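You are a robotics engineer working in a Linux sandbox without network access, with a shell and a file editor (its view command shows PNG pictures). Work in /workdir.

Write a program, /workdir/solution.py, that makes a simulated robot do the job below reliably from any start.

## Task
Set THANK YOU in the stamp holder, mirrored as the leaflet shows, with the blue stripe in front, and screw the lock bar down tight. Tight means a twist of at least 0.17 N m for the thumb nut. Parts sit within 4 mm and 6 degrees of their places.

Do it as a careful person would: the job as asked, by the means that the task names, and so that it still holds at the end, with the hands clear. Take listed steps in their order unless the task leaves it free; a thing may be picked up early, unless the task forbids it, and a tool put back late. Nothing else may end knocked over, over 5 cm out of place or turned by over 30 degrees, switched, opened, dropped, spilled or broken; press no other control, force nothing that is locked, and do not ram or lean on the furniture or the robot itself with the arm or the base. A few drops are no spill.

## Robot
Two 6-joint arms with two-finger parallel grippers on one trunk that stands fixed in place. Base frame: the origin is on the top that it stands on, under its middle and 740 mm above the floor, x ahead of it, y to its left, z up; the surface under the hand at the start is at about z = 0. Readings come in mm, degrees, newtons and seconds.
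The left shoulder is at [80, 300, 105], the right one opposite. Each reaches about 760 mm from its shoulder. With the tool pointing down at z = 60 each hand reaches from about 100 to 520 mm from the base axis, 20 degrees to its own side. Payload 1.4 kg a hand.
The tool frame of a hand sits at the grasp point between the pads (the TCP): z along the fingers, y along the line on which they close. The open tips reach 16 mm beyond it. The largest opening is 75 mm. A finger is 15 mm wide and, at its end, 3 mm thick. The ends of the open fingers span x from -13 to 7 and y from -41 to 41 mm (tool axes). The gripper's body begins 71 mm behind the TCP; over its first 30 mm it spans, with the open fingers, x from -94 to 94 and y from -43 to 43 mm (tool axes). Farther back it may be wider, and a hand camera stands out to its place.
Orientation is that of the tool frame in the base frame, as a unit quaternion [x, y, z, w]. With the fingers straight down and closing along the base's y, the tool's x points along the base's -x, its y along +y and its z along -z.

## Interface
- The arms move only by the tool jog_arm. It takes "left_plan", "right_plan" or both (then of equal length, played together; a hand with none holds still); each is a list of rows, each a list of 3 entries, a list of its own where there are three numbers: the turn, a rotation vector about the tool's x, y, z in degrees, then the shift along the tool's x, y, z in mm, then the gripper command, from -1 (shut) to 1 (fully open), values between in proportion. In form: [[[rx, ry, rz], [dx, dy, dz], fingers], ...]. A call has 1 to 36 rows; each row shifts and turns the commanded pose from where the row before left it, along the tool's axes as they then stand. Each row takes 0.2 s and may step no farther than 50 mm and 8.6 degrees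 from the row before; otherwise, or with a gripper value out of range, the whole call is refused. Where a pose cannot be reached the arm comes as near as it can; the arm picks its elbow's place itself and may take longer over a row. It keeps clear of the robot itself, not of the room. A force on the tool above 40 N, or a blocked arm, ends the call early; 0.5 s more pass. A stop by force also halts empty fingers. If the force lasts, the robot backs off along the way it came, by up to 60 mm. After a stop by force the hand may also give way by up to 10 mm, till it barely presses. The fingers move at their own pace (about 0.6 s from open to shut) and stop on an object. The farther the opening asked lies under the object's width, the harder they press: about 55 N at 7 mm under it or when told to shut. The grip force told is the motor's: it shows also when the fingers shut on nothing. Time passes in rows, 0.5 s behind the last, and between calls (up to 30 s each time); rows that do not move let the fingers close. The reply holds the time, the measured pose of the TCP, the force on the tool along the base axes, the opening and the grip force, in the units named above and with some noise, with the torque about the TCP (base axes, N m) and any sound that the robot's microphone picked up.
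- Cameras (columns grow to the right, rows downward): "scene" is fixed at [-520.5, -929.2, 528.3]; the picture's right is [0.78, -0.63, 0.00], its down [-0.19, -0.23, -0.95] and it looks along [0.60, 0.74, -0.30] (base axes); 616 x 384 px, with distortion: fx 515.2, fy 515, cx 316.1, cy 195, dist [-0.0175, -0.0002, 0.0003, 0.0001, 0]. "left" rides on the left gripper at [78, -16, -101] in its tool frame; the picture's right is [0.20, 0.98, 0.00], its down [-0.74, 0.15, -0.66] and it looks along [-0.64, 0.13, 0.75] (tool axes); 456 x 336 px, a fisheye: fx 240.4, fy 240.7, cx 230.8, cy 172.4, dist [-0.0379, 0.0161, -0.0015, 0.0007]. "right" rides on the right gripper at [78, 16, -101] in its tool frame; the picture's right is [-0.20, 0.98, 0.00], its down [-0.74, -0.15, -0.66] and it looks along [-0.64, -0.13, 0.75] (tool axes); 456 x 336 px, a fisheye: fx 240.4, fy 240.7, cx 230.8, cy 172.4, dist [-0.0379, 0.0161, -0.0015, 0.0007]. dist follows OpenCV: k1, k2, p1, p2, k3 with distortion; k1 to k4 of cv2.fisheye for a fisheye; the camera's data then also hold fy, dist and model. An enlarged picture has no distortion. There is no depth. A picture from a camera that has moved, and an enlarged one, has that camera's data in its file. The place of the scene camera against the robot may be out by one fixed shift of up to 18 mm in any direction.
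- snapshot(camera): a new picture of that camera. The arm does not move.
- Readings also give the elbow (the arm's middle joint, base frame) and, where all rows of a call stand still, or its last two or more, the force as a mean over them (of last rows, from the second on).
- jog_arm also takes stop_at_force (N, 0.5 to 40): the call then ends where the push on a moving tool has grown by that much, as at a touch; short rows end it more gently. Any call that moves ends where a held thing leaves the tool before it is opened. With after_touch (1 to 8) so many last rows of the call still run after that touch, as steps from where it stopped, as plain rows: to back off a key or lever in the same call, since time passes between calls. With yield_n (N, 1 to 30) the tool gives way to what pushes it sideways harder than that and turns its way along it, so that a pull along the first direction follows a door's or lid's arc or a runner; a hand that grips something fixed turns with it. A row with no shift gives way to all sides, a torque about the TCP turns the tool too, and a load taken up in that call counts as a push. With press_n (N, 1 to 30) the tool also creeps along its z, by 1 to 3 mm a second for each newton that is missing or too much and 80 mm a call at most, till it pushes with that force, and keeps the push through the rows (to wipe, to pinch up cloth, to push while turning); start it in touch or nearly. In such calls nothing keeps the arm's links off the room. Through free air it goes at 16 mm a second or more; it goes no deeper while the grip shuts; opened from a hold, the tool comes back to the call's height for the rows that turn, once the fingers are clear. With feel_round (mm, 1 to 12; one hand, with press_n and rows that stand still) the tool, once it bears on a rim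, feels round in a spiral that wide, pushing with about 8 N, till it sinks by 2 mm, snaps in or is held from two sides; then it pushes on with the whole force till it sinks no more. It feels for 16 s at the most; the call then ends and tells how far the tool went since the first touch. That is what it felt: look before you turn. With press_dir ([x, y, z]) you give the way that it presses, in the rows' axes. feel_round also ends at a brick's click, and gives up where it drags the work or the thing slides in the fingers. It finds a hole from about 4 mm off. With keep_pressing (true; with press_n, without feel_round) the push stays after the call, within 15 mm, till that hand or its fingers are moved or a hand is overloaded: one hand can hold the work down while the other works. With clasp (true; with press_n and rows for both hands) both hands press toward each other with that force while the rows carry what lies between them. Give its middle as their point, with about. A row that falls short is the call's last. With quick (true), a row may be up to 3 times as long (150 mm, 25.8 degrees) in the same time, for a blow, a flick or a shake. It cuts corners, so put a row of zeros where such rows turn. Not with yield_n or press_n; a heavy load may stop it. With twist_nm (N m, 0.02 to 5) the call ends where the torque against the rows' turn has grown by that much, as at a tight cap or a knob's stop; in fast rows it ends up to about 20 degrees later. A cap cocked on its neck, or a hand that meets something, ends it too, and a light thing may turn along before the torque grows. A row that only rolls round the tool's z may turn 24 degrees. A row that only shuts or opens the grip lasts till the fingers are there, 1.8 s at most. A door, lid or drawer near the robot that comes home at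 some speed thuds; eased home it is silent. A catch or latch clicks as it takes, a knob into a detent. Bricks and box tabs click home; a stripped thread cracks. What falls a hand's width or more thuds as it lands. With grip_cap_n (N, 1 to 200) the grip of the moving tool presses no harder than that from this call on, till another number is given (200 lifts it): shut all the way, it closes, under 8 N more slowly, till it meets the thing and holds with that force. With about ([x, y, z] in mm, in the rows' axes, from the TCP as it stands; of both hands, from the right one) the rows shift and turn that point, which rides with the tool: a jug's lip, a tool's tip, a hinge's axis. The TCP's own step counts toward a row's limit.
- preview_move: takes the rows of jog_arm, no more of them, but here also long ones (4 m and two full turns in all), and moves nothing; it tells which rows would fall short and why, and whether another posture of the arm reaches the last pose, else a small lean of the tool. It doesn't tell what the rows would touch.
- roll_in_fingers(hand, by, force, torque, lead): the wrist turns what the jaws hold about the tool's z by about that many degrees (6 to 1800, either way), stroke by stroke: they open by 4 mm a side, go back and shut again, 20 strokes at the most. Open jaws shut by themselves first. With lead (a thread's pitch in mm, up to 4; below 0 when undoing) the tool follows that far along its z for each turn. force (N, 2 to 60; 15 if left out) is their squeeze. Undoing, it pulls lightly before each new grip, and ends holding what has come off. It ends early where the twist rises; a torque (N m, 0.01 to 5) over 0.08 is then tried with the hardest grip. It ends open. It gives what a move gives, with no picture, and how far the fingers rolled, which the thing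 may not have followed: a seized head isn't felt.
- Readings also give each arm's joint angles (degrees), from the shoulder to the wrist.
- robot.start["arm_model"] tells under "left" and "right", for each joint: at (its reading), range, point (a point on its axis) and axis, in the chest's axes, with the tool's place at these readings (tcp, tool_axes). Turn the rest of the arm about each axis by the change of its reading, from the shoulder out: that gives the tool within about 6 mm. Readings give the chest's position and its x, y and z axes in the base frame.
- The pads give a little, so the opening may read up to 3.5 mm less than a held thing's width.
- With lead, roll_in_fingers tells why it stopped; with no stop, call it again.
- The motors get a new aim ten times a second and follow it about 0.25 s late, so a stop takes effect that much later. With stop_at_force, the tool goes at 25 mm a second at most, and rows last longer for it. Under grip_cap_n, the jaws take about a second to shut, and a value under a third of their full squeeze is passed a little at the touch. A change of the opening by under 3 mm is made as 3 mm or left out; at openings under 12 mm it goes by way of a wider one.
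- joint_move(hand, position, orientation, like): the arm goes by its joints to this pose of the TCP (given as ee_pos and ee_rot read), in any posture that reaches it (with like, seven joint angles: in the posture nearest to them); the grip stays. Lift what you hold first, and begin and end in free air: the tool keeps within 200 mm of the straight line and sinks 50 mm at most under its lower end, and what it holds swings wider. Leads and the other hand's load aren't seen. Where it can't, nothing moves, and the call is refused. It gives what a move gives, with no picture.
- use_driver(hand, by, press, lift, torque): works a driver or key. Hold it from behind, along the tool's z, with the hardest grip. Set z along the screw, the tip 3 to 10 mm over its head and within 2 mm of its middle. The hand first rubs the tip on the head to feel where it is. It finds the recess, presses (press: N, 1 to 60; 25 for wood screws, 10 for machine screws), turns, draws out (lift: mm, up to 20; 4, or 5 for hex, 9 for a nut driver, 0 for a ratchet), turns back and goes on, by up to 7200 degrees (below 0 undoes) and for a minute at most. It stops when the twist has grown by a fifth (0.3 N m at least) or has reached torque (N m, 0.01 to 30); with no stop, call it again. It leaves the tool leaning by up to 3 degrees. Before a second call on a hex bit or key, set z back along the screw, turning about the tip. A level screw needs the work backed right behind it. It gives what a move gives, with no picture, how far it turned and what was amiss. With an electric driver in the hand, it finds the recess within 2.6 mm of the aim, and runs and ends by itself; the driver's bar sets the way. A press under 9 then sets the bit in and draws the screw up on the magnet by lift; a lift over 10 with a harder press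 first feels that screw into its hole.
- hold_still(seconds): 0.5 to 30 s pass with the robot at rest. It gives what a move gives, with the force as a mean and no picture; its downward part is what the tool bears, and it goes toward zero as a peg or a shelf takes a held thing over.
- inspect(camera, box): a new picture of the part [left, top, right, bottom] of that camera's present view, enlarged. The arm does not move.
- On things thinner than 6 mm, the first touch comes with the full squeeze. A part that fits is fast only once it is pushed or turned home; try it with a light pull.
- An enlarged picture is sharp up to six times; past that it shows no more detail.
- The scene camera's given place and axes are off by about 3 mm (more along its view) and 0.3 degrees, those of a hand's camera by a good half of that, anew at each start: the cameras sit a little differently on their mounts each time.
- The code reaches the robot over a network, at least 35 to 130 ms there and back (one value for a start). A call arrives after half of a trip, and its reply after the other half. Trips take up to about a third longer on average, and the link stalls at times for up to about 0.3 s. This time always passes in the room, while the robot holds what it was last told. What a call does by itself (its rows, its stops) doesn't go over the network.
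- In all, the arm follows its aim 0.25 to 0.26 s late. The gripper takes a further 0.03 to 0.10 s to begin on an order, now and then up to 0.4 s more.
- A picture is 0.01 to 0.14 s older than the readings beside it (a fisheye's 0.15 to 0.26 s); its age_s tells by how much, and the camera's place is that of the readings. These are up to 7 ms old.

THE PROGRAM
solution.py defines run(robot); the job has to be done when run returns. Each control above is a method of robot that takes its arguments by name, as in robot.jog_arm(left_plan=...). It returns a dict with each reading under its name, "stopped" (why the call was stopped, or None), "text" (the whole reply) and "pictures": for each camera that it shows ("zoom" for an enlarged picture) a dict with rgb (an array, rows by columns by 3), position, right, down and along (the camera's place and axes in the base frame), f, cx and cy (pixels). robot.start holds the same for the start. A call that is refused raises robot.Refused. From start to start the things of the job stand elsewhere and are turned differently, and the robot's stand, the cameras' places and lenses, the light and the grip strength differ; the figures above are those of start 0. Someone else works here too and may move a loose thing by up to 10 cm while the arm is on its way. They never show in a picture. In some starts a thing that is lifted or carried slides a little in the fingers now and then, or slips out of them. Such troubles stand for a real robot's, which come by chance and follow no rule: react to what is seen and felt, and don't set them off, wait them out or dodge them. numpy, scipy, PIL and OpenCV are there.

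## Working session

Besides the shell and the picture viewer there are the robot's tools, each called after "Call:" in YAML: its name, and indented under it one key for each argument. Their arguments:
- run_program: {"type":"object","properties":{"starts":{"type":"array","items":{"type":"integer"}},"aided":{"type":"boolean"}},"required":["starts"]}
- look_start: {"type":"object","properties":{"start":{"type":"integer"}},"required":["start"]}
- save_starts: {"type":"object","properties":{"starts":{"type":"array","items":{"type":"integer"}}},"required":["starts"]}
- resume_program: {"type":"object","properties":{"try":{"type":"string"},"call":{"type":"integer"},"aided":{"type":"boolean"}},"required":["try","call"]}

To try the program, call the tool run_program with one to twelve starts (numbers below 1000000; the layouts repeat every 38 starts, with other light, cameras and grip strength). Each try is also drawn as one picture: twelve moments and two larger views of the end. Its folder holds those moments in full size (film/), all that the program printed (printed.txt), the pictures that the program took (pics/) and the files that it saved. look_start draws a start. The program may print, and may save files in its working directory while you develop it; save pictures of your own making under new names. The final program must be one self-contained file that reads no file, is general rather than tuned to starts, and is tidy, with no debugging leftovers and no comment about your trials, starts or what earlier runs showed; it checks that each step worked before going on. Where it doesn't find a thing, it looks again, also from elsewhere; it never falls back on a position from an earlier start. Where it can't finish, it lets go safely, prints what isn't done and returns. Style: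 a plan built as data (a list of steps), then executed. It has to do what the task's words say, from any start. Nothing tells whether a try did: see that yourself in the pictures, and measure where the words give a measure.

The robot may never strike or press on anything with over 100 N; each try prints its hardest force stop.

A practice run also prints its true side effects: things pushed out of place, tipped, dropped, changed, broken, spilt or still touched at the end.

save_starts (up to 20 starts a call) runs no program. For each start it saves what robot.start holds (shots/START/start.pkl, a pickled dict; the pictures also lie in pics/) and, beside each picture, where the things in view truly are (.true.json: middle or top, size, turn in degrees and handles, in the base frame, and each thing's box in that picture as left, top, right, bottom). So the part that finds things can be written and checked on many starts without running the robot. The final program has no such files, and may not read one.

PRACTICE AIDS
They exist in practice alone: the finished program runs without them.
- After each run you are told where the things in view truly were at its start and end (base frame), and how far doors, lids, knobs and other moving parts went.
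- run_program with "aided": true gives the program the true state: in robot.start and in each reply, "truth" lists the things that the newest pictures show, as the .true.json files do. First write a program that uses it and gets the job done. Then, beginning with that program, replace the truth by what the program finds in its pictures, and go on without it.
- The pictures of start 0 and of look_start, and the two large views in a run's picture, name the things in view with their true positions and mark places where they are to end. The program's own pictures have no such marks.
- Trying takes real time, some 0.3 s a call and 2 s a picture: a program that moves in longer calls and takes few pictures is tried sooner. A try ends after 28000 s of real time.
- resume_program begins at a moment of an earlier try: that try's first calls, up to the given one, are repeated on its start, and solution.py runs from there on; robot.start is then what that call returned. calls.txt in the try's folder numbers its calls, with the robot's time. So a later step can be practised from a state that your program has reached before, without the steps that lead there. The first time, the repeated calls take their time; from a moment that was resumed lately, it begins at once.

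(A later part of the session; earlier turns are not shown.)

```bash
cd /workdir; cat dev/parts/50_calibration.py dev/parts/60_arm.py dev/parts/70_table.py
```

```text
# ------------------------------------------------------------- calibration

# What sets an arm apart from its readings, with the usual size and spread of each part.
OFFSET, STAND, MOUNT, FLEX, LOCAL = slice(0, 6), slice(6, 12), slice(12, 18), 18, slice(19, 25)
LOCAL_SPREAD = np.array([.12, .08, .08, .12, .12, .12])
ERROR_MEAN = np.r_[0, 1.7, 0, 0, 0, 0, 0, -1.4, 0, 2, 0, -3, np.zeros(6), 1.1, np.zeros(6)]
ERROR_SPREAD = np.r_[1.2, .8, .6, 4, 2, 5, .6, .6, .1, 15, 3, 3, .25, .25, .25, 2, 2, 2, .4, LOCAL_SPREAD]
ERRORS = len(ERROR_MEAN)
ITSELF = np.eye(4)


def stand_of(side, error):
    return shift(*arm_foot(side)) @ from_vector(error[STAND]) @ shift(*-arm_foot(side))


def joint_error(q, error):
    result = error[OFFSET] + error[LOCAL]
    result[3] += error[FLEX] * np.sin(np.radians(q[1:4].sum()))
    return result


def true_tool(side, q, error):
    return stand_of(side, error) @ forward(side, q + joint_error(q, error))


class Calibration:
    """Kalman filter over the errors of both arms and the holder's place on the table."""

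    HOLDER = slice(2 * ERRORS, 2 * ERRORS + 3)

    def __init__(self):
        self.mean = np.r_[ERROR_MEAN, ERROR_MEAN, 0, 0, 0]
        self.cov = np.diag(np.r_[ERROR_SPREAD, ERROR_SPREAD, 1, 1, 1] ** 2)

    @staticmethod
    def part(side):
        return slice(0, ERRORS) if side > 0 else slice(ERRORS, 2 * ERRORS)

    def error(self, side):
        return self.mean[self.part(side)]

    @property
    def holder(self):
        return flat(*self.mean[self.HOLDER])

    def loosen_holder(self, along, about):
        self.cov[self.HOLDER, self.HOLDER] += np.diag(np.array([along, along, about]) ** 2)

    def reset_holder(self, place):
        self.mean[self.HOLDER] = place[0, 3], place[1, 3], yaw_of(place)
        self.loosen_holder(100, 50)

    def moved(self, side, change):
        """What is left of an arm's error changes with its posture."""
        index = np.arange(len(self.mean))[self.part(side)][LOCAL]
        keep = np.exp(-norm(change) / 25 - np.minimum(abs(change), .3))
        self.mean[index] *= keep
        self.cov[index] *= keep[:, None]
        self.cov[:, index] *= keep
        self.cov[index, index] += (1 - keep ** 2) * LOCAL_SPREAD ** 2

    def observe(self, view, sight, gate, part=None):
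        """Take in the sight of a thing on the table, or of a part with this pose in the holder.

        Gives the place of the thing or the holder, or None if the sight is too surprising.
        """
        mean, cov = self.mean, self.cov
        if part is None:
            part, guess = ITSELF, view.camera(mean) @ sight.pose
            mean = np.r_[mean, guess[:2, 3], yaw_of(guess)]
            cov = block_diag(cov, np.eye(3) * 100 ** 2)
        state = mean
        for _ in range(3):
            miss, slope = jacobian(lambda x: to_vector(inv(view.camera(x) @ sight.pose) @ flat(*x[-3:]) @ part), state)
            miss = miss + slope @ (mean - state)
            weight = np.linalg.inv(slope @ cov @ slope.T + sight.cov)
            gain = cov @ slope.T @ weight
            state = mean - gain @ miss
        sight.surprise = np.sqrt(miss @ weight @ miss)
        if sight.surprise > gate:
            return None
        size = len(self.mean)
        cov = (cov - gain @ slope @ cov)[:size, :size]
        self.mean, self.cov = state[:size], (cov + cov.T) / 2
        return flat(*state[-3:])
# --------------------------------------------------------------------- arm

DRAG = np.array([.65, .9, .85, .85, .65, .9])          # a moving joint trails its aim by this much
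BREAKAWAY = np.array([1.1, 1.9, -1.3, 1.2, -1.3, 1.1])  # a short push of this size just frees it
ALL_JOINTS, WRIST_JOINTS = np.ones(6), np.array([0, 0, 0, 1, 1, 1])
SAG = np.array([0, .2, .2, 0, 0, 0])                   # a joint at rest lies this much past its aim
WIND_UP = np.array([.13, .07, .03, .08, .18, .15])     # the motor's turn against its link, per degree of lead
BACKLASH, TAUT = 0.13, 0.45                            # of the first joint, and the lead that takes it up
ROW_SHIFT, ROW_TURN, CALL_ROWS = 48.0, 8.3, 36
FULL_OPENING = 75.0


class Interrupted(Trouble):
    """The robot ended a move early."""


class Blocked(Trouble):
    """The robot itself is in the way."""


def row_share(a, b):
    """The step between two poses, as a share of the longest row."""
    step = to_vector(inv(a) @ b)
    return max(norm(step[:3]) / ROW_TURN, norm(step[3:]) / ROW_SHIFT)


class Arm:
    """One arm: where it truly is, moves that allow for its friction, and its camera."""

    def __init__(self, robot, name, calibration):
        self.robot, self.name, self.side, self.calibration = robot, name, SIDES[name], calibration
        self.lens = robot.start["pictures"][name]
        self.q = np.delete(robot.start["arm_model"][name]["at"], 2)
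        self.mount = inv(forward(self.side, self.q)) @ camera_pose(self.lens)
        self.aim, self.phase = None, 1
        self.opening = FULL_OPENING
        self.read(robot.start)

    # Where it is

    def read(self, reply):
        q = np.delete(reply[self.name + "_joint angles"], 2)
        position, slope = jacobian(lambda v: forward(self.side, v)[:3, 3], q)
        self.note(q + slope.T @ np.linalg.solve(slope @ slope.T + np.eye(3), reply[self.name + "_ee_pos"] - position))
        self.width = reply[self.name + "_gripper_width"]
        self.reply = reply

    def note(self, motors):
        """The links' angles follow from the motors' and from how hard these push."""
        self.lead = np.zeros(6) if self.aim is None else inverse(self.side, self.aim) + SAG - motors
        q = motors - WIND_UP * np.clip(self.lead, -4, 4)
        q[0] -= BACKLASH * np.tanh(self.lead[0] / .08)
        self.calibration.moved(self.side, np.where(abs(q - self.q) > .05, q - self.q, 0))
        self.q = q

    def tool_at(self, q):
        return true_tool(self.side, q, self.calibration.error(self.side))

    @property
    def tool(self):
        return self.tool_at(self.q)

    def joints_for(self, tool):
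        """The readings at which the tool truly has this pose, or None."""
        error = self.calibration.error(self.side)
        q = inverse(self.side, inv(stand_of(self.side, error)) @ tool)
        return None if q is None else q - joint_error(q, error)

    def room(self, tool):
        return joint_room(self.joints_for(tool))

    def joints_near(self, tool):
        """Readings for this place of the tool, with the fingers tipped outward as far as the wrist needs."""
        radial = tool[:2, 3] - arm_foot(self.side)[:2]
        swing = rot_z(np.degrees(np.arctan2(radial[1], radial[0])))
        for lean in range(0, 60, 2):
            q = self.joints_for(pose(swing @ rot_y(-lean) @ swing.T @ tool[:3, :3], tool[:3, 3]))
            if q is not None and joint_room(np.r_[q[:5], 0]) > 1.5:
                return np.clip(q, JOINT_LOW + 1, JOINT_HIGH - 1)
        raise Trouble("out of reach")

    def raised(self, tool, height):
        return self.joints_near(shift(z=max(height - tool[2, 3], 0)) @ tool)

    # Commands

    def find_aim(self):
        """Make the commanded pose known by commanding the present one."""
        self.aim = forward(self.side, np.clip(self.q - SAG, JOINT_LOW + .5, JOINT_HIGH - .5))
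        self.read(self.robot.joint_move(hand=self.name, position=self.aim[:3, 3].tolist(),
                                        orientation=Rotation.from_matrix(self.aim[:3, :3]).as_quat().tolist()))

    def plan(self, rows):
        grip = float(np.clip(2 * self.opening / FULL_OPENING - 1, -1, 1))
        return {self.name + "_plan": [[list(map(float, row[:3])), list(map(float, row[3:])), grip] for row in rows]}

    def jog(self, rows, **options):
        self.read(self.robot.jog_arm(**self.plan(rows), **options))
        if self.reply["stopped"] or "out of reach" in self.reply["text"]:
            self.aim = None
            raise Interrupted(self.reply["stopped"] or "out of reach")

    def passable(self, path):
        """Ask the robot through how many of these joint angles the arm could go before it meets the rest of it."""
        poses = [forward(self.side, np.clip(q, JOINT_LOW + .2, JOINT_HIGH - .2)) for q in path]
        rows = [to_vector(inv(a) @ b) for a, b in zip([self.aim] + poses, poses)]
        meeting = re.search(r"row (\d+): the arm would meet", self.robot.preview_move(**self.plan(rows))["text"])
        return int(meeting[1]) - 1 if meeting else len(path)

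    def send(self, aims, **options):
        """Command these joint angles, one row each."""
        if self.aim is None:
            self.find_aim()
        rows = []
        for q in aims:
            start, end = self.aim, forward(self.side, np.clip(q, JOINT_LOW + .2, JOINT_HIGH - .2))
            count = int(row_share(start, end)) + 1
            for k in range(count):
                rows.append(np.round(to_vector(inv(self.aim) @ blend(start, end, (k + 1) / count)), 1))
                self.aim = self.aim @ from_vector(rows[-1])
        for k in range(0, len(rows), CALL_ROWS):
            self.jog(rows[k:k + CALL_ROWS], **options)

    def follow(self, path, speed=0.8):
        """Pass through these joint angles, leading each joint by its drag."""
        points = [self.q]
        for q in path:
            start = points[-1]
            length = sum(row_share(forward(self.side, start + (q - start) * k / 4),
                                   forward(self.side, start + (q - start) * (k + 1) / 4)) for k in range(4))
            points += list(np.linspace(start, q, int(length / speed) + 2)[1:])
        aims, way = self.leading(points)
        self.send(aims + [aims[-1]] * 2 + [self.resting(points[-1], way[0])])
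        self.tauten()

    def drag(self, path):
        """Pass through these joint angles, one row each, and keep on pulling."""
        aims, _ = self.leading([self.q] + path)
        self.send(aims + [aims[-1]] * 3)

    @staticmethod
    def leading(points):
        aims, way = [], np.zeros(6)
        for before, q in zip(points, points[1:]):
            way = np.where(abs(q - before) > .03, np.sign(q - before), way)
            aims.append(q - SAG + way * DRAG)
        return aims, way

    def resting(self, q, way=0):
        """The aim that leaves the joints at rest there, with the first one's backlash taken up."""
        return q - SAG + np.eye(6)[0] * np.copysign(TAUT, way or self.lead[0])

    def tauten(self):
        if abs(self.lead[0]) < .12:
            self.send([self.resting(self.q)])

    def line_to(self, start, end):
        """Joint angles along a straight line of the tool, or None where it leaves the arm's reach."""
        count = int(2 * row_share(start, end)) + 1
        path = [self.joints_for(blend(start, end, (k + 1) / count)) for k in range(count)]
        return None if min(map(joint_room, path)) < 0 else path

    def slide(self, *poses, speed=0.8):
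        lines = [self.line_to(a, b) for a, b in zip((self.tool,) + poses, poses)]
        if None in lines:
            raise Trouble("out of reach")
        self.follow(sum(lines, []), speed)

    def jiggle(self, path, joints=ALL_JOINTS, first=1.25, fading=7):
        """Pass through these joint angles with short pushes to and fro, which undo the friction and die away."""
        sizes = [1.05] * (len(path) - 1) + list(np.linspace(first, .7, fading))
        aims = []
        for k, size in enumerate(sizes):
            q = path[min(k, len(path) - 1)] - SAG
            self.phase = -self.phase
            aims += [q + self.phase * size * joints * BREAKAWAY, q]
        self.send(aims + [self.resting(path[-1], 1)])
        self.tauten()

    def ease(self, *poses, step=2.5, **options):
        """Move the tool slowly and exactly along straight lines; it gives way to what it meets."""
        path = []
        for start, end in zip((self.tool,) + poses, poses):
            count = int(norm(end[:3, 3] - start[:3, 3]) / step) + 1
            path += [self.joints_for(blend(start, end, (k + 1) / count)) for k in range(count)]
        if min(map(joint_room, path)) < 0:
            raise Trouble("out of reach")
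        self.jiggle(path, **options)

    def miss(self, target, held=np.eye(4), q=None):
        """Turn and shift from a target to what rides on the tool, in the target's axes."""
        return to_vector(inv(target) @ self.tool_at(self.q if q is None else q) @ held)

    def settle(self, target, held, tolerance, rounds=6):
        """Bring what rides on the tool to a target; by the wrist alone where that will do, as it is finer."""
        for _ in range(rounds):
            miss, slope = jacobian(lambda q: self.miss(target, held, q) / tolerance, self.q)
            if abs(miss).max() < 1:
                return True
            change = -np.linalg.pinv(slope * WRIST_JOINTS) @ miss
            if abs(miss + slope @ change).max() < .8 and joint_room(self.q + change) > 1:
                self.jiggle([self.q + change], WRIST_JOINTS)
            else:
                self.ease(target @ inv(held), step=6)
        return abs(self.miss(target, held) / tolerance).max() < 1

    def grip(self, opening, **options):
        self.opening = opening
        self.jog([np.zeros(6)] * 2, **options)

    # Its camera

    def view_of(self, picture):
        self.note(inverse(self.side, camera_pose(picture) @ inv(self.mount)))
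        side, q, mount = self.side, self.q, self.mount

        def camera(state=None):
            error = (self.calibration.mean if state is None else state)[Calibration.part(side)]
            return true_tool(side, q, error) @ mount @ from_vector(error[MOUNT])

        return View(picture, camera, inv(self.camera_on_tool), self.width)

    @property
    def camera_on_tool(self):
        return self.mount @ from_vector(self.calibration.error(self.side)[MOUNT])

    def snapshot(self):
        return self.view_of(self.robot.snapshot(camera=self.name)["pictures"][self.name])

    def zoom_box(self, points, tool=None):
        """The part of the camera's picture that shows these points, or None."""
        local = apply(inv((self.tool if tool is None else tool) @ self.camera_on_tool), points)
        pixels = project(self.lens, local)
        size = np.array(self.lens["rgb"].shape[1::-1])
        low, high = np.clip(pixels.min(0), 0, size), np.clip(pixels.max(0), 0, size)
        if (high - low).min() < 10 or local[:, 2].max() < 0:
            return None
        return [int(v) for v in np.r_[low, high]]

    def zoom(self, points):
        box = self.zoom_box(points)
        if box is None:
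            return None
        return self.view_of(self.robot.inspect(camera=self.name, box=box)["pictures"]["zoom"])
# ------------------------------------------------------ what is on the table

CLEAR = 62.0    # above all the parts of the stamp


def bounds(shape, place, margin=0.0):
    return apply(place, corners(np.array(shape.low) - margin, np.array(shape.high) + margin))


class Chart:
    """How high things stand, carved out of the space through which bare table was seen."""
    origin, step, levels = np.array([-150, -900]), 10, np.arange(0, 300, 20)

    def __init__(self, views, low_things):
        x, y, z = np.meshgrid(np.arange(-150, 800, self.step), np.arange(-900, 900, self.step), self.levels, indexing="ij")
        points = np.stack([x, y, z], -1).astype(np.float32)
        free = np.zeros(x.shape, bool)
        for view in views:
            to_camera = inv(view.camera())
            bare = bare_table(view).astype(np.uint8)
            low = bare.copy()
            for shape, place in low_things:
                view.fill(low, bounds(shape, to_camera @ place, 12))
            local = apply(to_camera, points)
            pixels = view.pixels(local)
            seen = view.shows(pixels) & (local[..., 2] > 40)
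            column, row = pixels[seen].round().astype(int).T
            free[seen] |= (bare[row, column] > 0) | (low[row, column] > 0) & (z[seen] > 50)
        self.heights = np.cumprod(~free, 2).sum(2) * 20.0
        self.widened = {margin: ndimage.grey_dilation(self.heights, footprint=cv2.getStructuringElement(
            cv2.MORPH_ELLIPSE, (2 * margin // self.step + 1,) * 2)) for margin in (0, 10, 30)}

    def height(self, points, margin):
        index = np.clip(((points[..., :2] - self.origin) / self.step).round().astype(int), 0, np.array(self.heights.shape) - 1)
        return self.widened[margin][index[..., 0], index[..., 1]]

    def crowding(self, points):
        """How much of a body reaches into, or close to, what stands higher than the parts of the stamp."""
        z = np.maximum(points[:, 2], CLEAR)
        return sum(weight * (self.height(points, margin) > z).sum() for margin, weight in ((0, 1), (10, .6), (30, .15)))


@dataclass(eq=False)
class Thing:
    shape: object
    place: np.ndarray       # of a fitted thing: in the holder's axes
    weight: float = 0.0     # how much it has been seen


class Table:
    """What is known of the things: those that lie loose, and those fitted in the holder."""

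    def __init__(self, calibration):
        self.calibration, self.loose, self.fitted, self.chart = calibration, [], [], None

    def note(self, shape, place, weight):
        """Take in that a thing was seen lying there."""
        if self.on_holder(place):
            return None
        same = [thing for thing in self.loose if thing.shape is shape and apart(thing.place, place) < 22]
        self.loose = [thing for thing in self.loose if thing not in same]
        self.loose.append(Thing(shape, place, weight + sum(thing.weight for thing in same)))
        return self.loose[-1]

    def forget(self, place, but=None):
        self.loose = [thing for thing in self.loose if thing is but or apart(thing.place, place) > 14]

    def on_holder(self, place):
        x, y, _ = apply(inv(self.calibration.holder), place[:3, 3])
        return HOLDER.low[0] < x < HOLDER.high[0] and HOLDER.low[1] < y < HOLDER.high[1]

    def likeliest(self, shape):
        return max((thing for thing in self.loose if thing.shape is shape), key=lambda thing: thing.weight, default=None)

    def fitted_boxes(self, but=None):
        return [box(thing.shape.low, thing.shape.high, self.calibration.holder @ thing.place, .3)
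                for thing in self.fitted if thing is not but]

    def holder_boxes(self):
        return [(self.calibration.holder @ place, low, high) for place, low, high in HOLDER.parts]

    def loose_boxes(self, but=None):
        """All but the thing at this place."""
        return [box(thing.shape.low, thing.shape.high, thing.place) for thing in self.loose
                if but is None or apart(thing.place, but) > 14]

    def obstacles(self, but=None):
        holder = self.calibration.holder
        return self.loose_boxes(but) + [box(HOLDER.low, HOLDER.high, holder), box((-57, -40, 0), (57, 40, 45), holder),
                                        box((-85, -13, 0), (85, 13, 45), holder)]


def clearance(points, boxes):
    """Least distance of any point from the boxes and the table; below zero if one is inside."""
    least, middle = points[:, 2].min() + 3, points.mean(0)
    for place, low, high in boxes:
        if norm(place[:2, 3] - middle[:2]) < 200:
            local = apply(inv(place), points)
            beyond = np.maximum(low - local, local - high)
            least = min(least, (norm(np.maximum(beyond, 0), 1) + np.minimum(beyond.max(1), 0)).min())
    return least
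```

```bash
cd /workdir; cat dev/parts/75_plan.py dev/parts/80_look.py dev/parts/90_run.py
```

```text
# ---------------------------------------------------------- choosing moves

LEANS, STEEP_LEANS = (10, 0, 20, 30, -10, -20), (40, -30)
PAD = shift(1.7, 0, -10)        # from the middle of the pads to the TCP
APPROACH = 25.0                 # the fingers come straight down from this far above a grip
BODY = np.array(list(itertools.product(np.linspace(-94, 94, 9), (-47, -16, 16, 47), (-71, -150))))


def hand_points(opening):
    """Points on the fingers and the body of a hand, in the tool's axes."""
    heights = [16, 9, 2, -10, -30, -50]
    sections = [np.interp(heights, [row[0] for row in FINGER[::-1]], [row[k] for row in FINGER[::-1]]) for k in (1, 2, 3)]
    return np.vstack([BODY, [[x, side * (opening / 2 + y), z] for z, back, front, thick in zip(heights, *sections)
                             for x in np.linspace(back, front, 4) for y in (0, thick) for side in (-1, 1)]])


def body_points(shape):
    counts = np.ceil((np.array(shape.high) - shape.low) / 12).astype(int) + 1
    return np.array(list(itertools.product(*map(np.linspace, shape.low, shape.high, counts))))


def copies(shape, place):
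    """The places that look the same as this one."""
    return [place @ flat(0, 0, turn) for turn in range(0, 360, 360 // shape.turns)]


@dataclass(eq=False)
class Grasp:
    arm: Arm
    pose: np.ndarray        # of the tool, in the thing's axes
    width: float
    effort: float


@dataclass
class Move:
    """Take a thing from source and bring it to target; last tells whether that is its place in the holder."""
    effort: float
    grasp: Grasp
    source: np.ndarray
    target: np.ndarray
    last: bool = False


class Planner:
    """Chooses the arm and the grip for a thing, and a place to set it down where one grip will not do."""
    DETOUR = 6.0

    def __init__(self, table, arms):
        self.table, self.arms, self.failed = table, arms, []

    def grasps(self, shape, turns, leans, away=0):
        """Grips on a standing thing; away is the side of its x on which it will have no neighbour."""
        grasps = []
        for arm, turn, lean in itertools.product(self.arms, turns, leans):
            overhang = max(.2 * (lean - 10) * away * np.cos(np.radians(turn)), 0)
            tool = tool_down(away * min(2 + overhang, 5), 0, shape.grip_height, turn, lean) @ PAD
            effort = .025 * abs(lean - shape.lean) + .1 * max(abs(lean) - 25, 0) + .3 * (turn % 180 > 0) + .6 * overhang
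            grasps.append(Grasp(arm, tool, 2 * shape.high[1 if turn % 180 == 0 else 0], effort))
        return grasps

    def effort(self, arm, tool, rise, opening, boxes):
        """How awkward it is to have the tool at this pose, and rise mm above it."""
        joints = [arm.joints_for(shift(z=z) @ tool) for z in (rise, 0)]
        room = min(map(joint_room, joints))
        if room < 3:
            return np.inf
        gap = min(gap_to_robot(arm.side, q) for q in joints)
        if gap < 0:
            return np.inf
        points = apply(tool, hand_points(opening))
        failures = sum(other is arm and apart(tool, bad) < 40 and norm(to_vector(inv(tool) @ bad)[:3]) < 9
                       for other, bad in self.failed)
        return (.1 * max(10 - room, 0) + .08 * max(55 - joints[1][2], 0) + .015 * max(35 - gap, 0) ** 2 + 15 * failures
                + .3 * max(5 - clearance(points, boxes), 0) ** 2 + self.table.chart.crowding(points))

    def options(self, grasps, places, rise, boxes):
        """For each grasp that can be had: the effort at the easiest of these places, and that place."""
        best = {grasp: min(((self.effort(grasp.arm, place @ grasp.pose, rise, grasp.width + 9, boxes), place)
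                            for place in places), key=lambda option: option[0]) for grasp in grasps}
        return {grasp: option for grasp, option in best.items() if option[0] < np.inf}

    @staticmethod
    def join(sources, targets, last=False):
        moves = [Move(grasp.effort + sources[grasp][0] + targets[grasp][0], grasp, sources[grasp][1], targets[grasp][1], last)
                 for grasp in sources if grasp in targets]
        return min(moves, key=lambda move: move.effort, default=None)

    @staticmethod
    def easiest(options, count=3):
        """The few easiest grasps of each arm."""
        ranked = sorted(options, key=lambda grasp: options[grasp][0] + grasp.effort)
        return [grasp for side in SIDES.values() for grasp in [g for g in ranked if g.arm.side == side][:count]]

    def is_free(self, shape, place, boxes):
        points = apply(place, body_points(shape))
        return self.table.chart.height(points, 10).max() < 30 and clearance(points + (0, 0, 10), boxes) > 10

    def free_spots(self, shape, near, boxes):
        """Bare places to set a thing down, each at every turn, beginning with those near a point."""
        grid = np.array(list(itertools.product(np.arange(160, 480, 25), np.arange(-650, 651, 25))), float)
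        ease = np.min([abs(norm(grid - arm_foot(side)[:2], 1) - 340) for side in SIDES.values()], 0)
        taken = []
        for point in grid[np.argsort(norm(grid - near, 1) + 1.5 * ease)]:
            if self.table.chart.height(point, 10) < 30 and all(norm(point - other) > 55 for other in taken):
                places = [flat(*point, yaw) for yaw in range(0, 360 // shape.turns, 30)]
                places = [place for place in places if self.is_free(shape, place, boxes)]
                if places:
                    taken.append(point)
                    yield places

    def removals(self, thing, near, boxes):
        """For one free spot after another: the moves that bring a thing there."""
        shape = thing.shape
        sources = self.options(self.grasps(shape, shape.grips, LEANS + STEEP_LEANS), copies(shape, thing.place), APPROACH,
                               self.table.obstacles(thing.place))
        for places in itertools.islice(self.free_spots(shape, near, boxes), 8):
            moves = [self.join(sources, self.options(self.easiest(sources), copies(shape, place), APPROACH, boxes))
                     for place in places]
            yield [move for move in moves if move]

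    def next_move(self, thing, goals, rise, away):
        """The move that takes a thing to one of the goals, or the first of two."""
        shape, boxes = thing.shape, self.table.obstacles(thing.place)
        targets = self.options(self.grasps(shape, (0, 180), LEANS, away), goals, rise, self.table.loose_boxes(thing.place))
        if not targets:
            raise Trouble("the holder is out of reach")
        best = self.join(self.options(targets, copies(shape, thing.place), APPROACH, boxes), targets, True)
        least = best.effort if best else np.inf
        spots = self.removals(thing, goals[0][:2, 3], boxes)
        while least > self.DETOUR and (moves := next(spots, None)) is not None:
            for first in moves:
                second = self.join(self.options(self.easiest(targets), copies(shape, first.target), APPROACH, boxes), targets)
                if second and first.effort + second.effort + self.DETOUR / 2 < least:
                    best, least = first, first.effort + second.effort + self.DETOUR / 2
        if best is None:
            raise Trouble("it is out of reach")
        return best

    def aside(self, thing, room):
        """The move that takes a thing out of a box."""
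        spots = self.removals(thing, thing.place[:2, 3], self.table.obstacles(thing.place) + [room])
        moves = list(itertools.chain(*itertools.islice(spots, 3)))
        if not moves:
            raise Trouble(f"{thing.shape.name} is out of reach")
        return min(moves, key=lambda move: move.effort)

    def spot_for(self, load):
        """A place on the table for what a hand holds."""
        arm, boxes, best = load.arm, self.table.obstacles(), (np.inf, None)
        for places in itertools.islice(self.free_spots(load.shape, arm.tool[:2, 3], boxes), 8):
            for place in itertools.chain(*(copies(load.shape, place) for place in places)):
                effort = self.effort(arm, place @ inv(load.held), APPROACH, arm.width + 10, boxes)
                best = min(best, (effort, place), key=lambda option: option[0])
            if best[0] < 1:
                break
        if best[1] is None:
            raise Trouble("no room to set it down")
        return best[1]
# ----------------------------------------------------------------- looking

def in_camera(view, boxes):
    to_camera = inv(view.camera())
    return [(to_camera @ place, low, high) for place, low, high in boxes]


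def square(centre, half):
    return corners((*(centre - half), 0), (*(centre + half), Block.relief))


class Load:
    """A thing in the fingers; its pose is kept against the hand's camera."""

    def __init__(self, arm, shape, held):
        self.arm, self.shape, self.taken, self.width = arm, shape, held, arm.width
        self.local = inv(arm.camera_on_tool) @ held
        self.cov = np.diag(np.array([.35, .7, .5, .8, 1.2, .9]) ** 2)

    @property
    def held(self):
        return self.arm.camera_on_tool @ self.local

    @property
    def place(self):
        return self.arm.tool @ self.held

    def is_there(self):
        return self.arm.width > self.width - 6

    def look(self):
        """Measure how it sits in the fingers."""
        arm, shape = self.arm, self.shape
        if not self.is_there():
            raise Trouble("it slipped out")
        view = arm.zoom(bounds(shape, self.place, 10))
        view.hand = view.hand_mask(0, -3)
        fingers = [box((-20, side * (arm.width / 2 - .4), -30), (8, side * (arm.width / 2 + 9), 16.5), view.tool)
                   for side in (-1, 1)]
        across = abs(self.held[1, :3])
        spread = np.r_[1.5 + 2.5 * across, 3 - across]
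        sight = fit_shape(view, shape, self.local, 4, spread, fingers, starts=4)
        if sight.score < .42:
            sight = max(sight, fit_shape(view, shape, self.local, 10, 2.5 * spread, fingers, starts=8), key=lambda s: s.score)
        if sight.score < .3:
            raise Trouble("it has shifted in the fingers")
        change = to_vector(inv(self.local) @ sight.pose)
        if change @ np.linalg.solve(self.cov + sight.cov, change) > 20:
            self.cov += np.diag(np.r_[.3 + 6 * across, 4 - 3.7 * across] ** 2)
        gain = self.cov @ np.linalg.inv(self.cov + sight.cov)
        self.local = self.local @ from_vector(gain @ change)
        self.cov += np.diag(np.r_[.05 + .15 * across, .1 - .05 * across] ** 2) - gain @ self.cov


class Eyes:
    """Looks through the hands' cameras, and keeps the table and the calibration up to date."""

    def __init__(self, table):
        self.table, self.calibration, self.has_holder = table, table.calibration, False

    def find_holder(self, arm, view, centre, half):
        """Look for the holder by its stripe."""
        guesses = holder_guesses(view, centre, half)
        for pair in zip(guesses[::2], guesses[1::2]):
            close = arm.zoom(np.vstack([bounds(HOLDER, guess, 10) for guess in pair]))
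            if close is None:
                continue
            to_camera = inv(close.camera())
            sights = [fit_shape(close, HOLDER, to_camera @ guess, 12, (4, 4, 4, 10, 10, 20),
                                [box(t.shape.low, t.shape.high, to_camera @ guess @ t.place) for t in self.table.fitted], 3)
                      for guess in pair]
            sight = max(sights, key=lambda s: s.score)
            if sight.score < .42 or sight.shown < .3:
                continue
            if self.has_holder and self.calibration.observe(close, sight, 6, ITSELF) is not None:
                return True
            before = self.calibration.mean.copy(), self.calibration.cov.copy()
            self.calibration.reset_holder(close.camera() @ sight.pose)
            if self.calibration.observe(close, sight, 6, ITSELF) is not None:
                self.has_holder = True
                return True
            self.calibration.mean, self.calibration.cov = before
        return False

    def see_holder(self, arm, covers=(), reach=5):
        """Measure the hand's place against the holder."""
        holder = self.calibration.holder
        view = arm.zoom(bounds(HOLDER, holder, 12))
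        if view is not None:
            covers = in_camera(view, list(covers) + self.table.fitted_boxes() + self.table.loose_boxes())
            sight = fit_shape(view, HOLDER, inv(view.camera()) @ holder, reach, (1, 1, 1, 6, 6, 6), covers, starts=2)
            sight.cov /= max(sight.shown, .1) ** 2
            if sight.score > .35 and self.calibration.observe(view, sight, 5, ITSELF) is not None:
                return
            self.calibration.loosen_holder(2, 1)
            if sight.score > .42 and self.calibration.observe(view, sight, 6, ITSELF) is not None:
                return
        if not self.find_holder(arm, arm.snapshot(), holder[:2, 3], 220):
            raise Trouble("the holder is not where it was")

    def see_part(self, arm, shape, part, covers=()):
        """Measure the hand's place against a stud or a nut with this pose in the holder; tells whether it is there."""
        place = self.calibration.holder @ part
        view = arm.zoom(bounds(shape, place, 9))
        if view is None:
            return False
        sight = fit_shape(view, shape, inv(view.camera()) @ place, 4, (.3, .3, .3, 2, 2, 2), in_camera(view, covers), starts=3)
        if sight.score < .55 or sight.shown < .8:
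            return False
        self.calibration.loosen_holder(.7, 0)
        return self.calibration.observe(view, sight, 5, part) is not None

    def see_bars(self, arm, view, centre, half):
        """View and sight of the bar, wherever a dark strip turns out to be it."""
        for guess in bar_guesses(view, centre, half):
            close = arm.zoom(bounds(BAR, guess, 20))
            if close is not None:
                sight = fit_shape(close, BAR, inv(close.camera()) @ guess, 10, (2, 2, 4, 6, 6, 6), starts=2)
                if sight.score > .42 and sight.shown > .5:
                    yield close, BAR, sight

    def see_small_things(self, arm, centre, half):
        view = arm.zoom(square(centre, half))
        return [] if view is None else [(view, *found) for found in small_things_in(view, centre, half + 20)]

    def measure(self, arm, shape, place, reach=5):
        """The exact place of a thing that lies about there, or None."""
        view = arm.zoom(bounds(shape, place, 2 * reach))
        if view is None:
            return None
        covers = in_camera(view, self.table.loose_boxes(place) + self.table.holder_boxes())
        sight = fit_shape(view, shape, inv(view.camera()) @ place, reach, (2, 2, 4, 5, 5, 5), covers, starts=3)
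        return self.calibration.observe(view, sight, 7) if sight.score > .4 else None

    def look_over(self, arm, centre, half, for_bar=False):
        """Note what lies in a square of the table; gives those things."""
        found = self.see_small_things(arm, centre, half)
        if for_bar:
            found += self.see_bars(arm, arm.snapshot(), centre, half + 130)
        things = []
        for view, shape, sight in found:
            place = standing(view.camera(), shape, sight)
            if not self.table.on_holder(place) and self.calibration.observe(view, sight, 7) is not None:
                things.append(self.table.note(shape, standing(view.camera(), shape, sight), 2 * sight.score))
        return things

    def scan(self, arm, seen):
        """Search all that a raised camera shows; adds the camera, shape and sight of what it finds to seen."""
        view = arm.snapshot()
        below = view.camera()[:2, 3]
        self.find_holder(arm, view, below, 400)
        known = [standing(camera(), shape, sight)[:2, 3] for camera, shape, sight in seen]
        spots = [spot for spot in spots_in(view, 360) if sum(norm(spot - place) < 25 for place in known) < 2]
        found = list(self.see_bars(arm, view, below, 420))
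        for _ in range(5):
            if spots:
                group = np.array([spot for spot in spots if abs(spot - spots[0]).max() < 120])
                centre = (group.min(0) + group.max(0)) / 2
                found += self.see_small_things(arm, centre, 125)
                spots = [spot for spot in spots[1:] if abs(spot - centre).max() > 100]
        for close, shape, sight in found:
            if not self.table.on_holder(standing(close.camera(), shape, sight)) and \
                    self.calibration.observe(close, sight, 7) is not None:
                seen.append((close.camera, shape, sight))
        return view
# ---------------------------------------------------------------- the plan

BACK, FRONT = 1, -1
PLAN = [
    ("raise the arms", Job.unfold),
    ("find the parts", Job.survey),
    ("measure the arms against the holder", Job.calibrate),
    ("turn the blue stripe to the front", Job.face_front),
    ("set T", Job.set_block, "T", BACK, 41.1),
    ("set H", Job.set_block, "H", BACK, 21.1),
    ("set A", Job.set_block, "A", BACK, 1.1),
    ("set N", Job.set_block, "N", BACK, -18.9),
    ("set K", Job.set_block, "K", BACK, -38.9),
    ("set Y", Job.set_block, "Y", FRONT, 16.0),
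    ("set O", Job.set_block, "O", FRONT, -4.0),
    ("set U", Job.set_block, "U", FRONT, -24.0),
    ("set the right heart", Job.set_block, "heart", FRONT, 41.1),
    ("set the left heart", Job.set_block, "heart", FRONT, -38.9),
    ("put the lock bar on", Job.set_bar),
    ("put the right nut on", Job.set_nut, STUD_X),
    ("put the left nut on", Job.set_nut, -STUD_X),
    ("tighten the right nut", Job.tighten, STUD_X),
    ("tighten the left nut", Job.tighten, -STUD_X),
    ("take the hands away", Job.finish),
]
ATTEMPTS = 4


def carry_out(job, title, skill, *arguments):
    """Try a step till it works; tells whether it did."""
    for _ in range(ATTEMPTS):
        try:
            skill(job, *arguments)
            return True
        except (Trouble, job.robot.Refused) as trouble:
            print(f"{title}: {trouble}")
        for _ in range(ATTEMPTS):
            with contextlib.suppress(Trouble, job.robot.Refused):
                job.recover()
                break
    return False


def run(robot):
    job = Job(robot)
    for done, step in enumerate(PLAN):
        if not carry_out(job, *step):
            print("Not done:", "; ".join(title for title, *_ in PLAN[done:-1]))
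            carry_out(job, *PLAN[-1])
            return
    print("THANK YOU is set and the lock bar is tight.")
```

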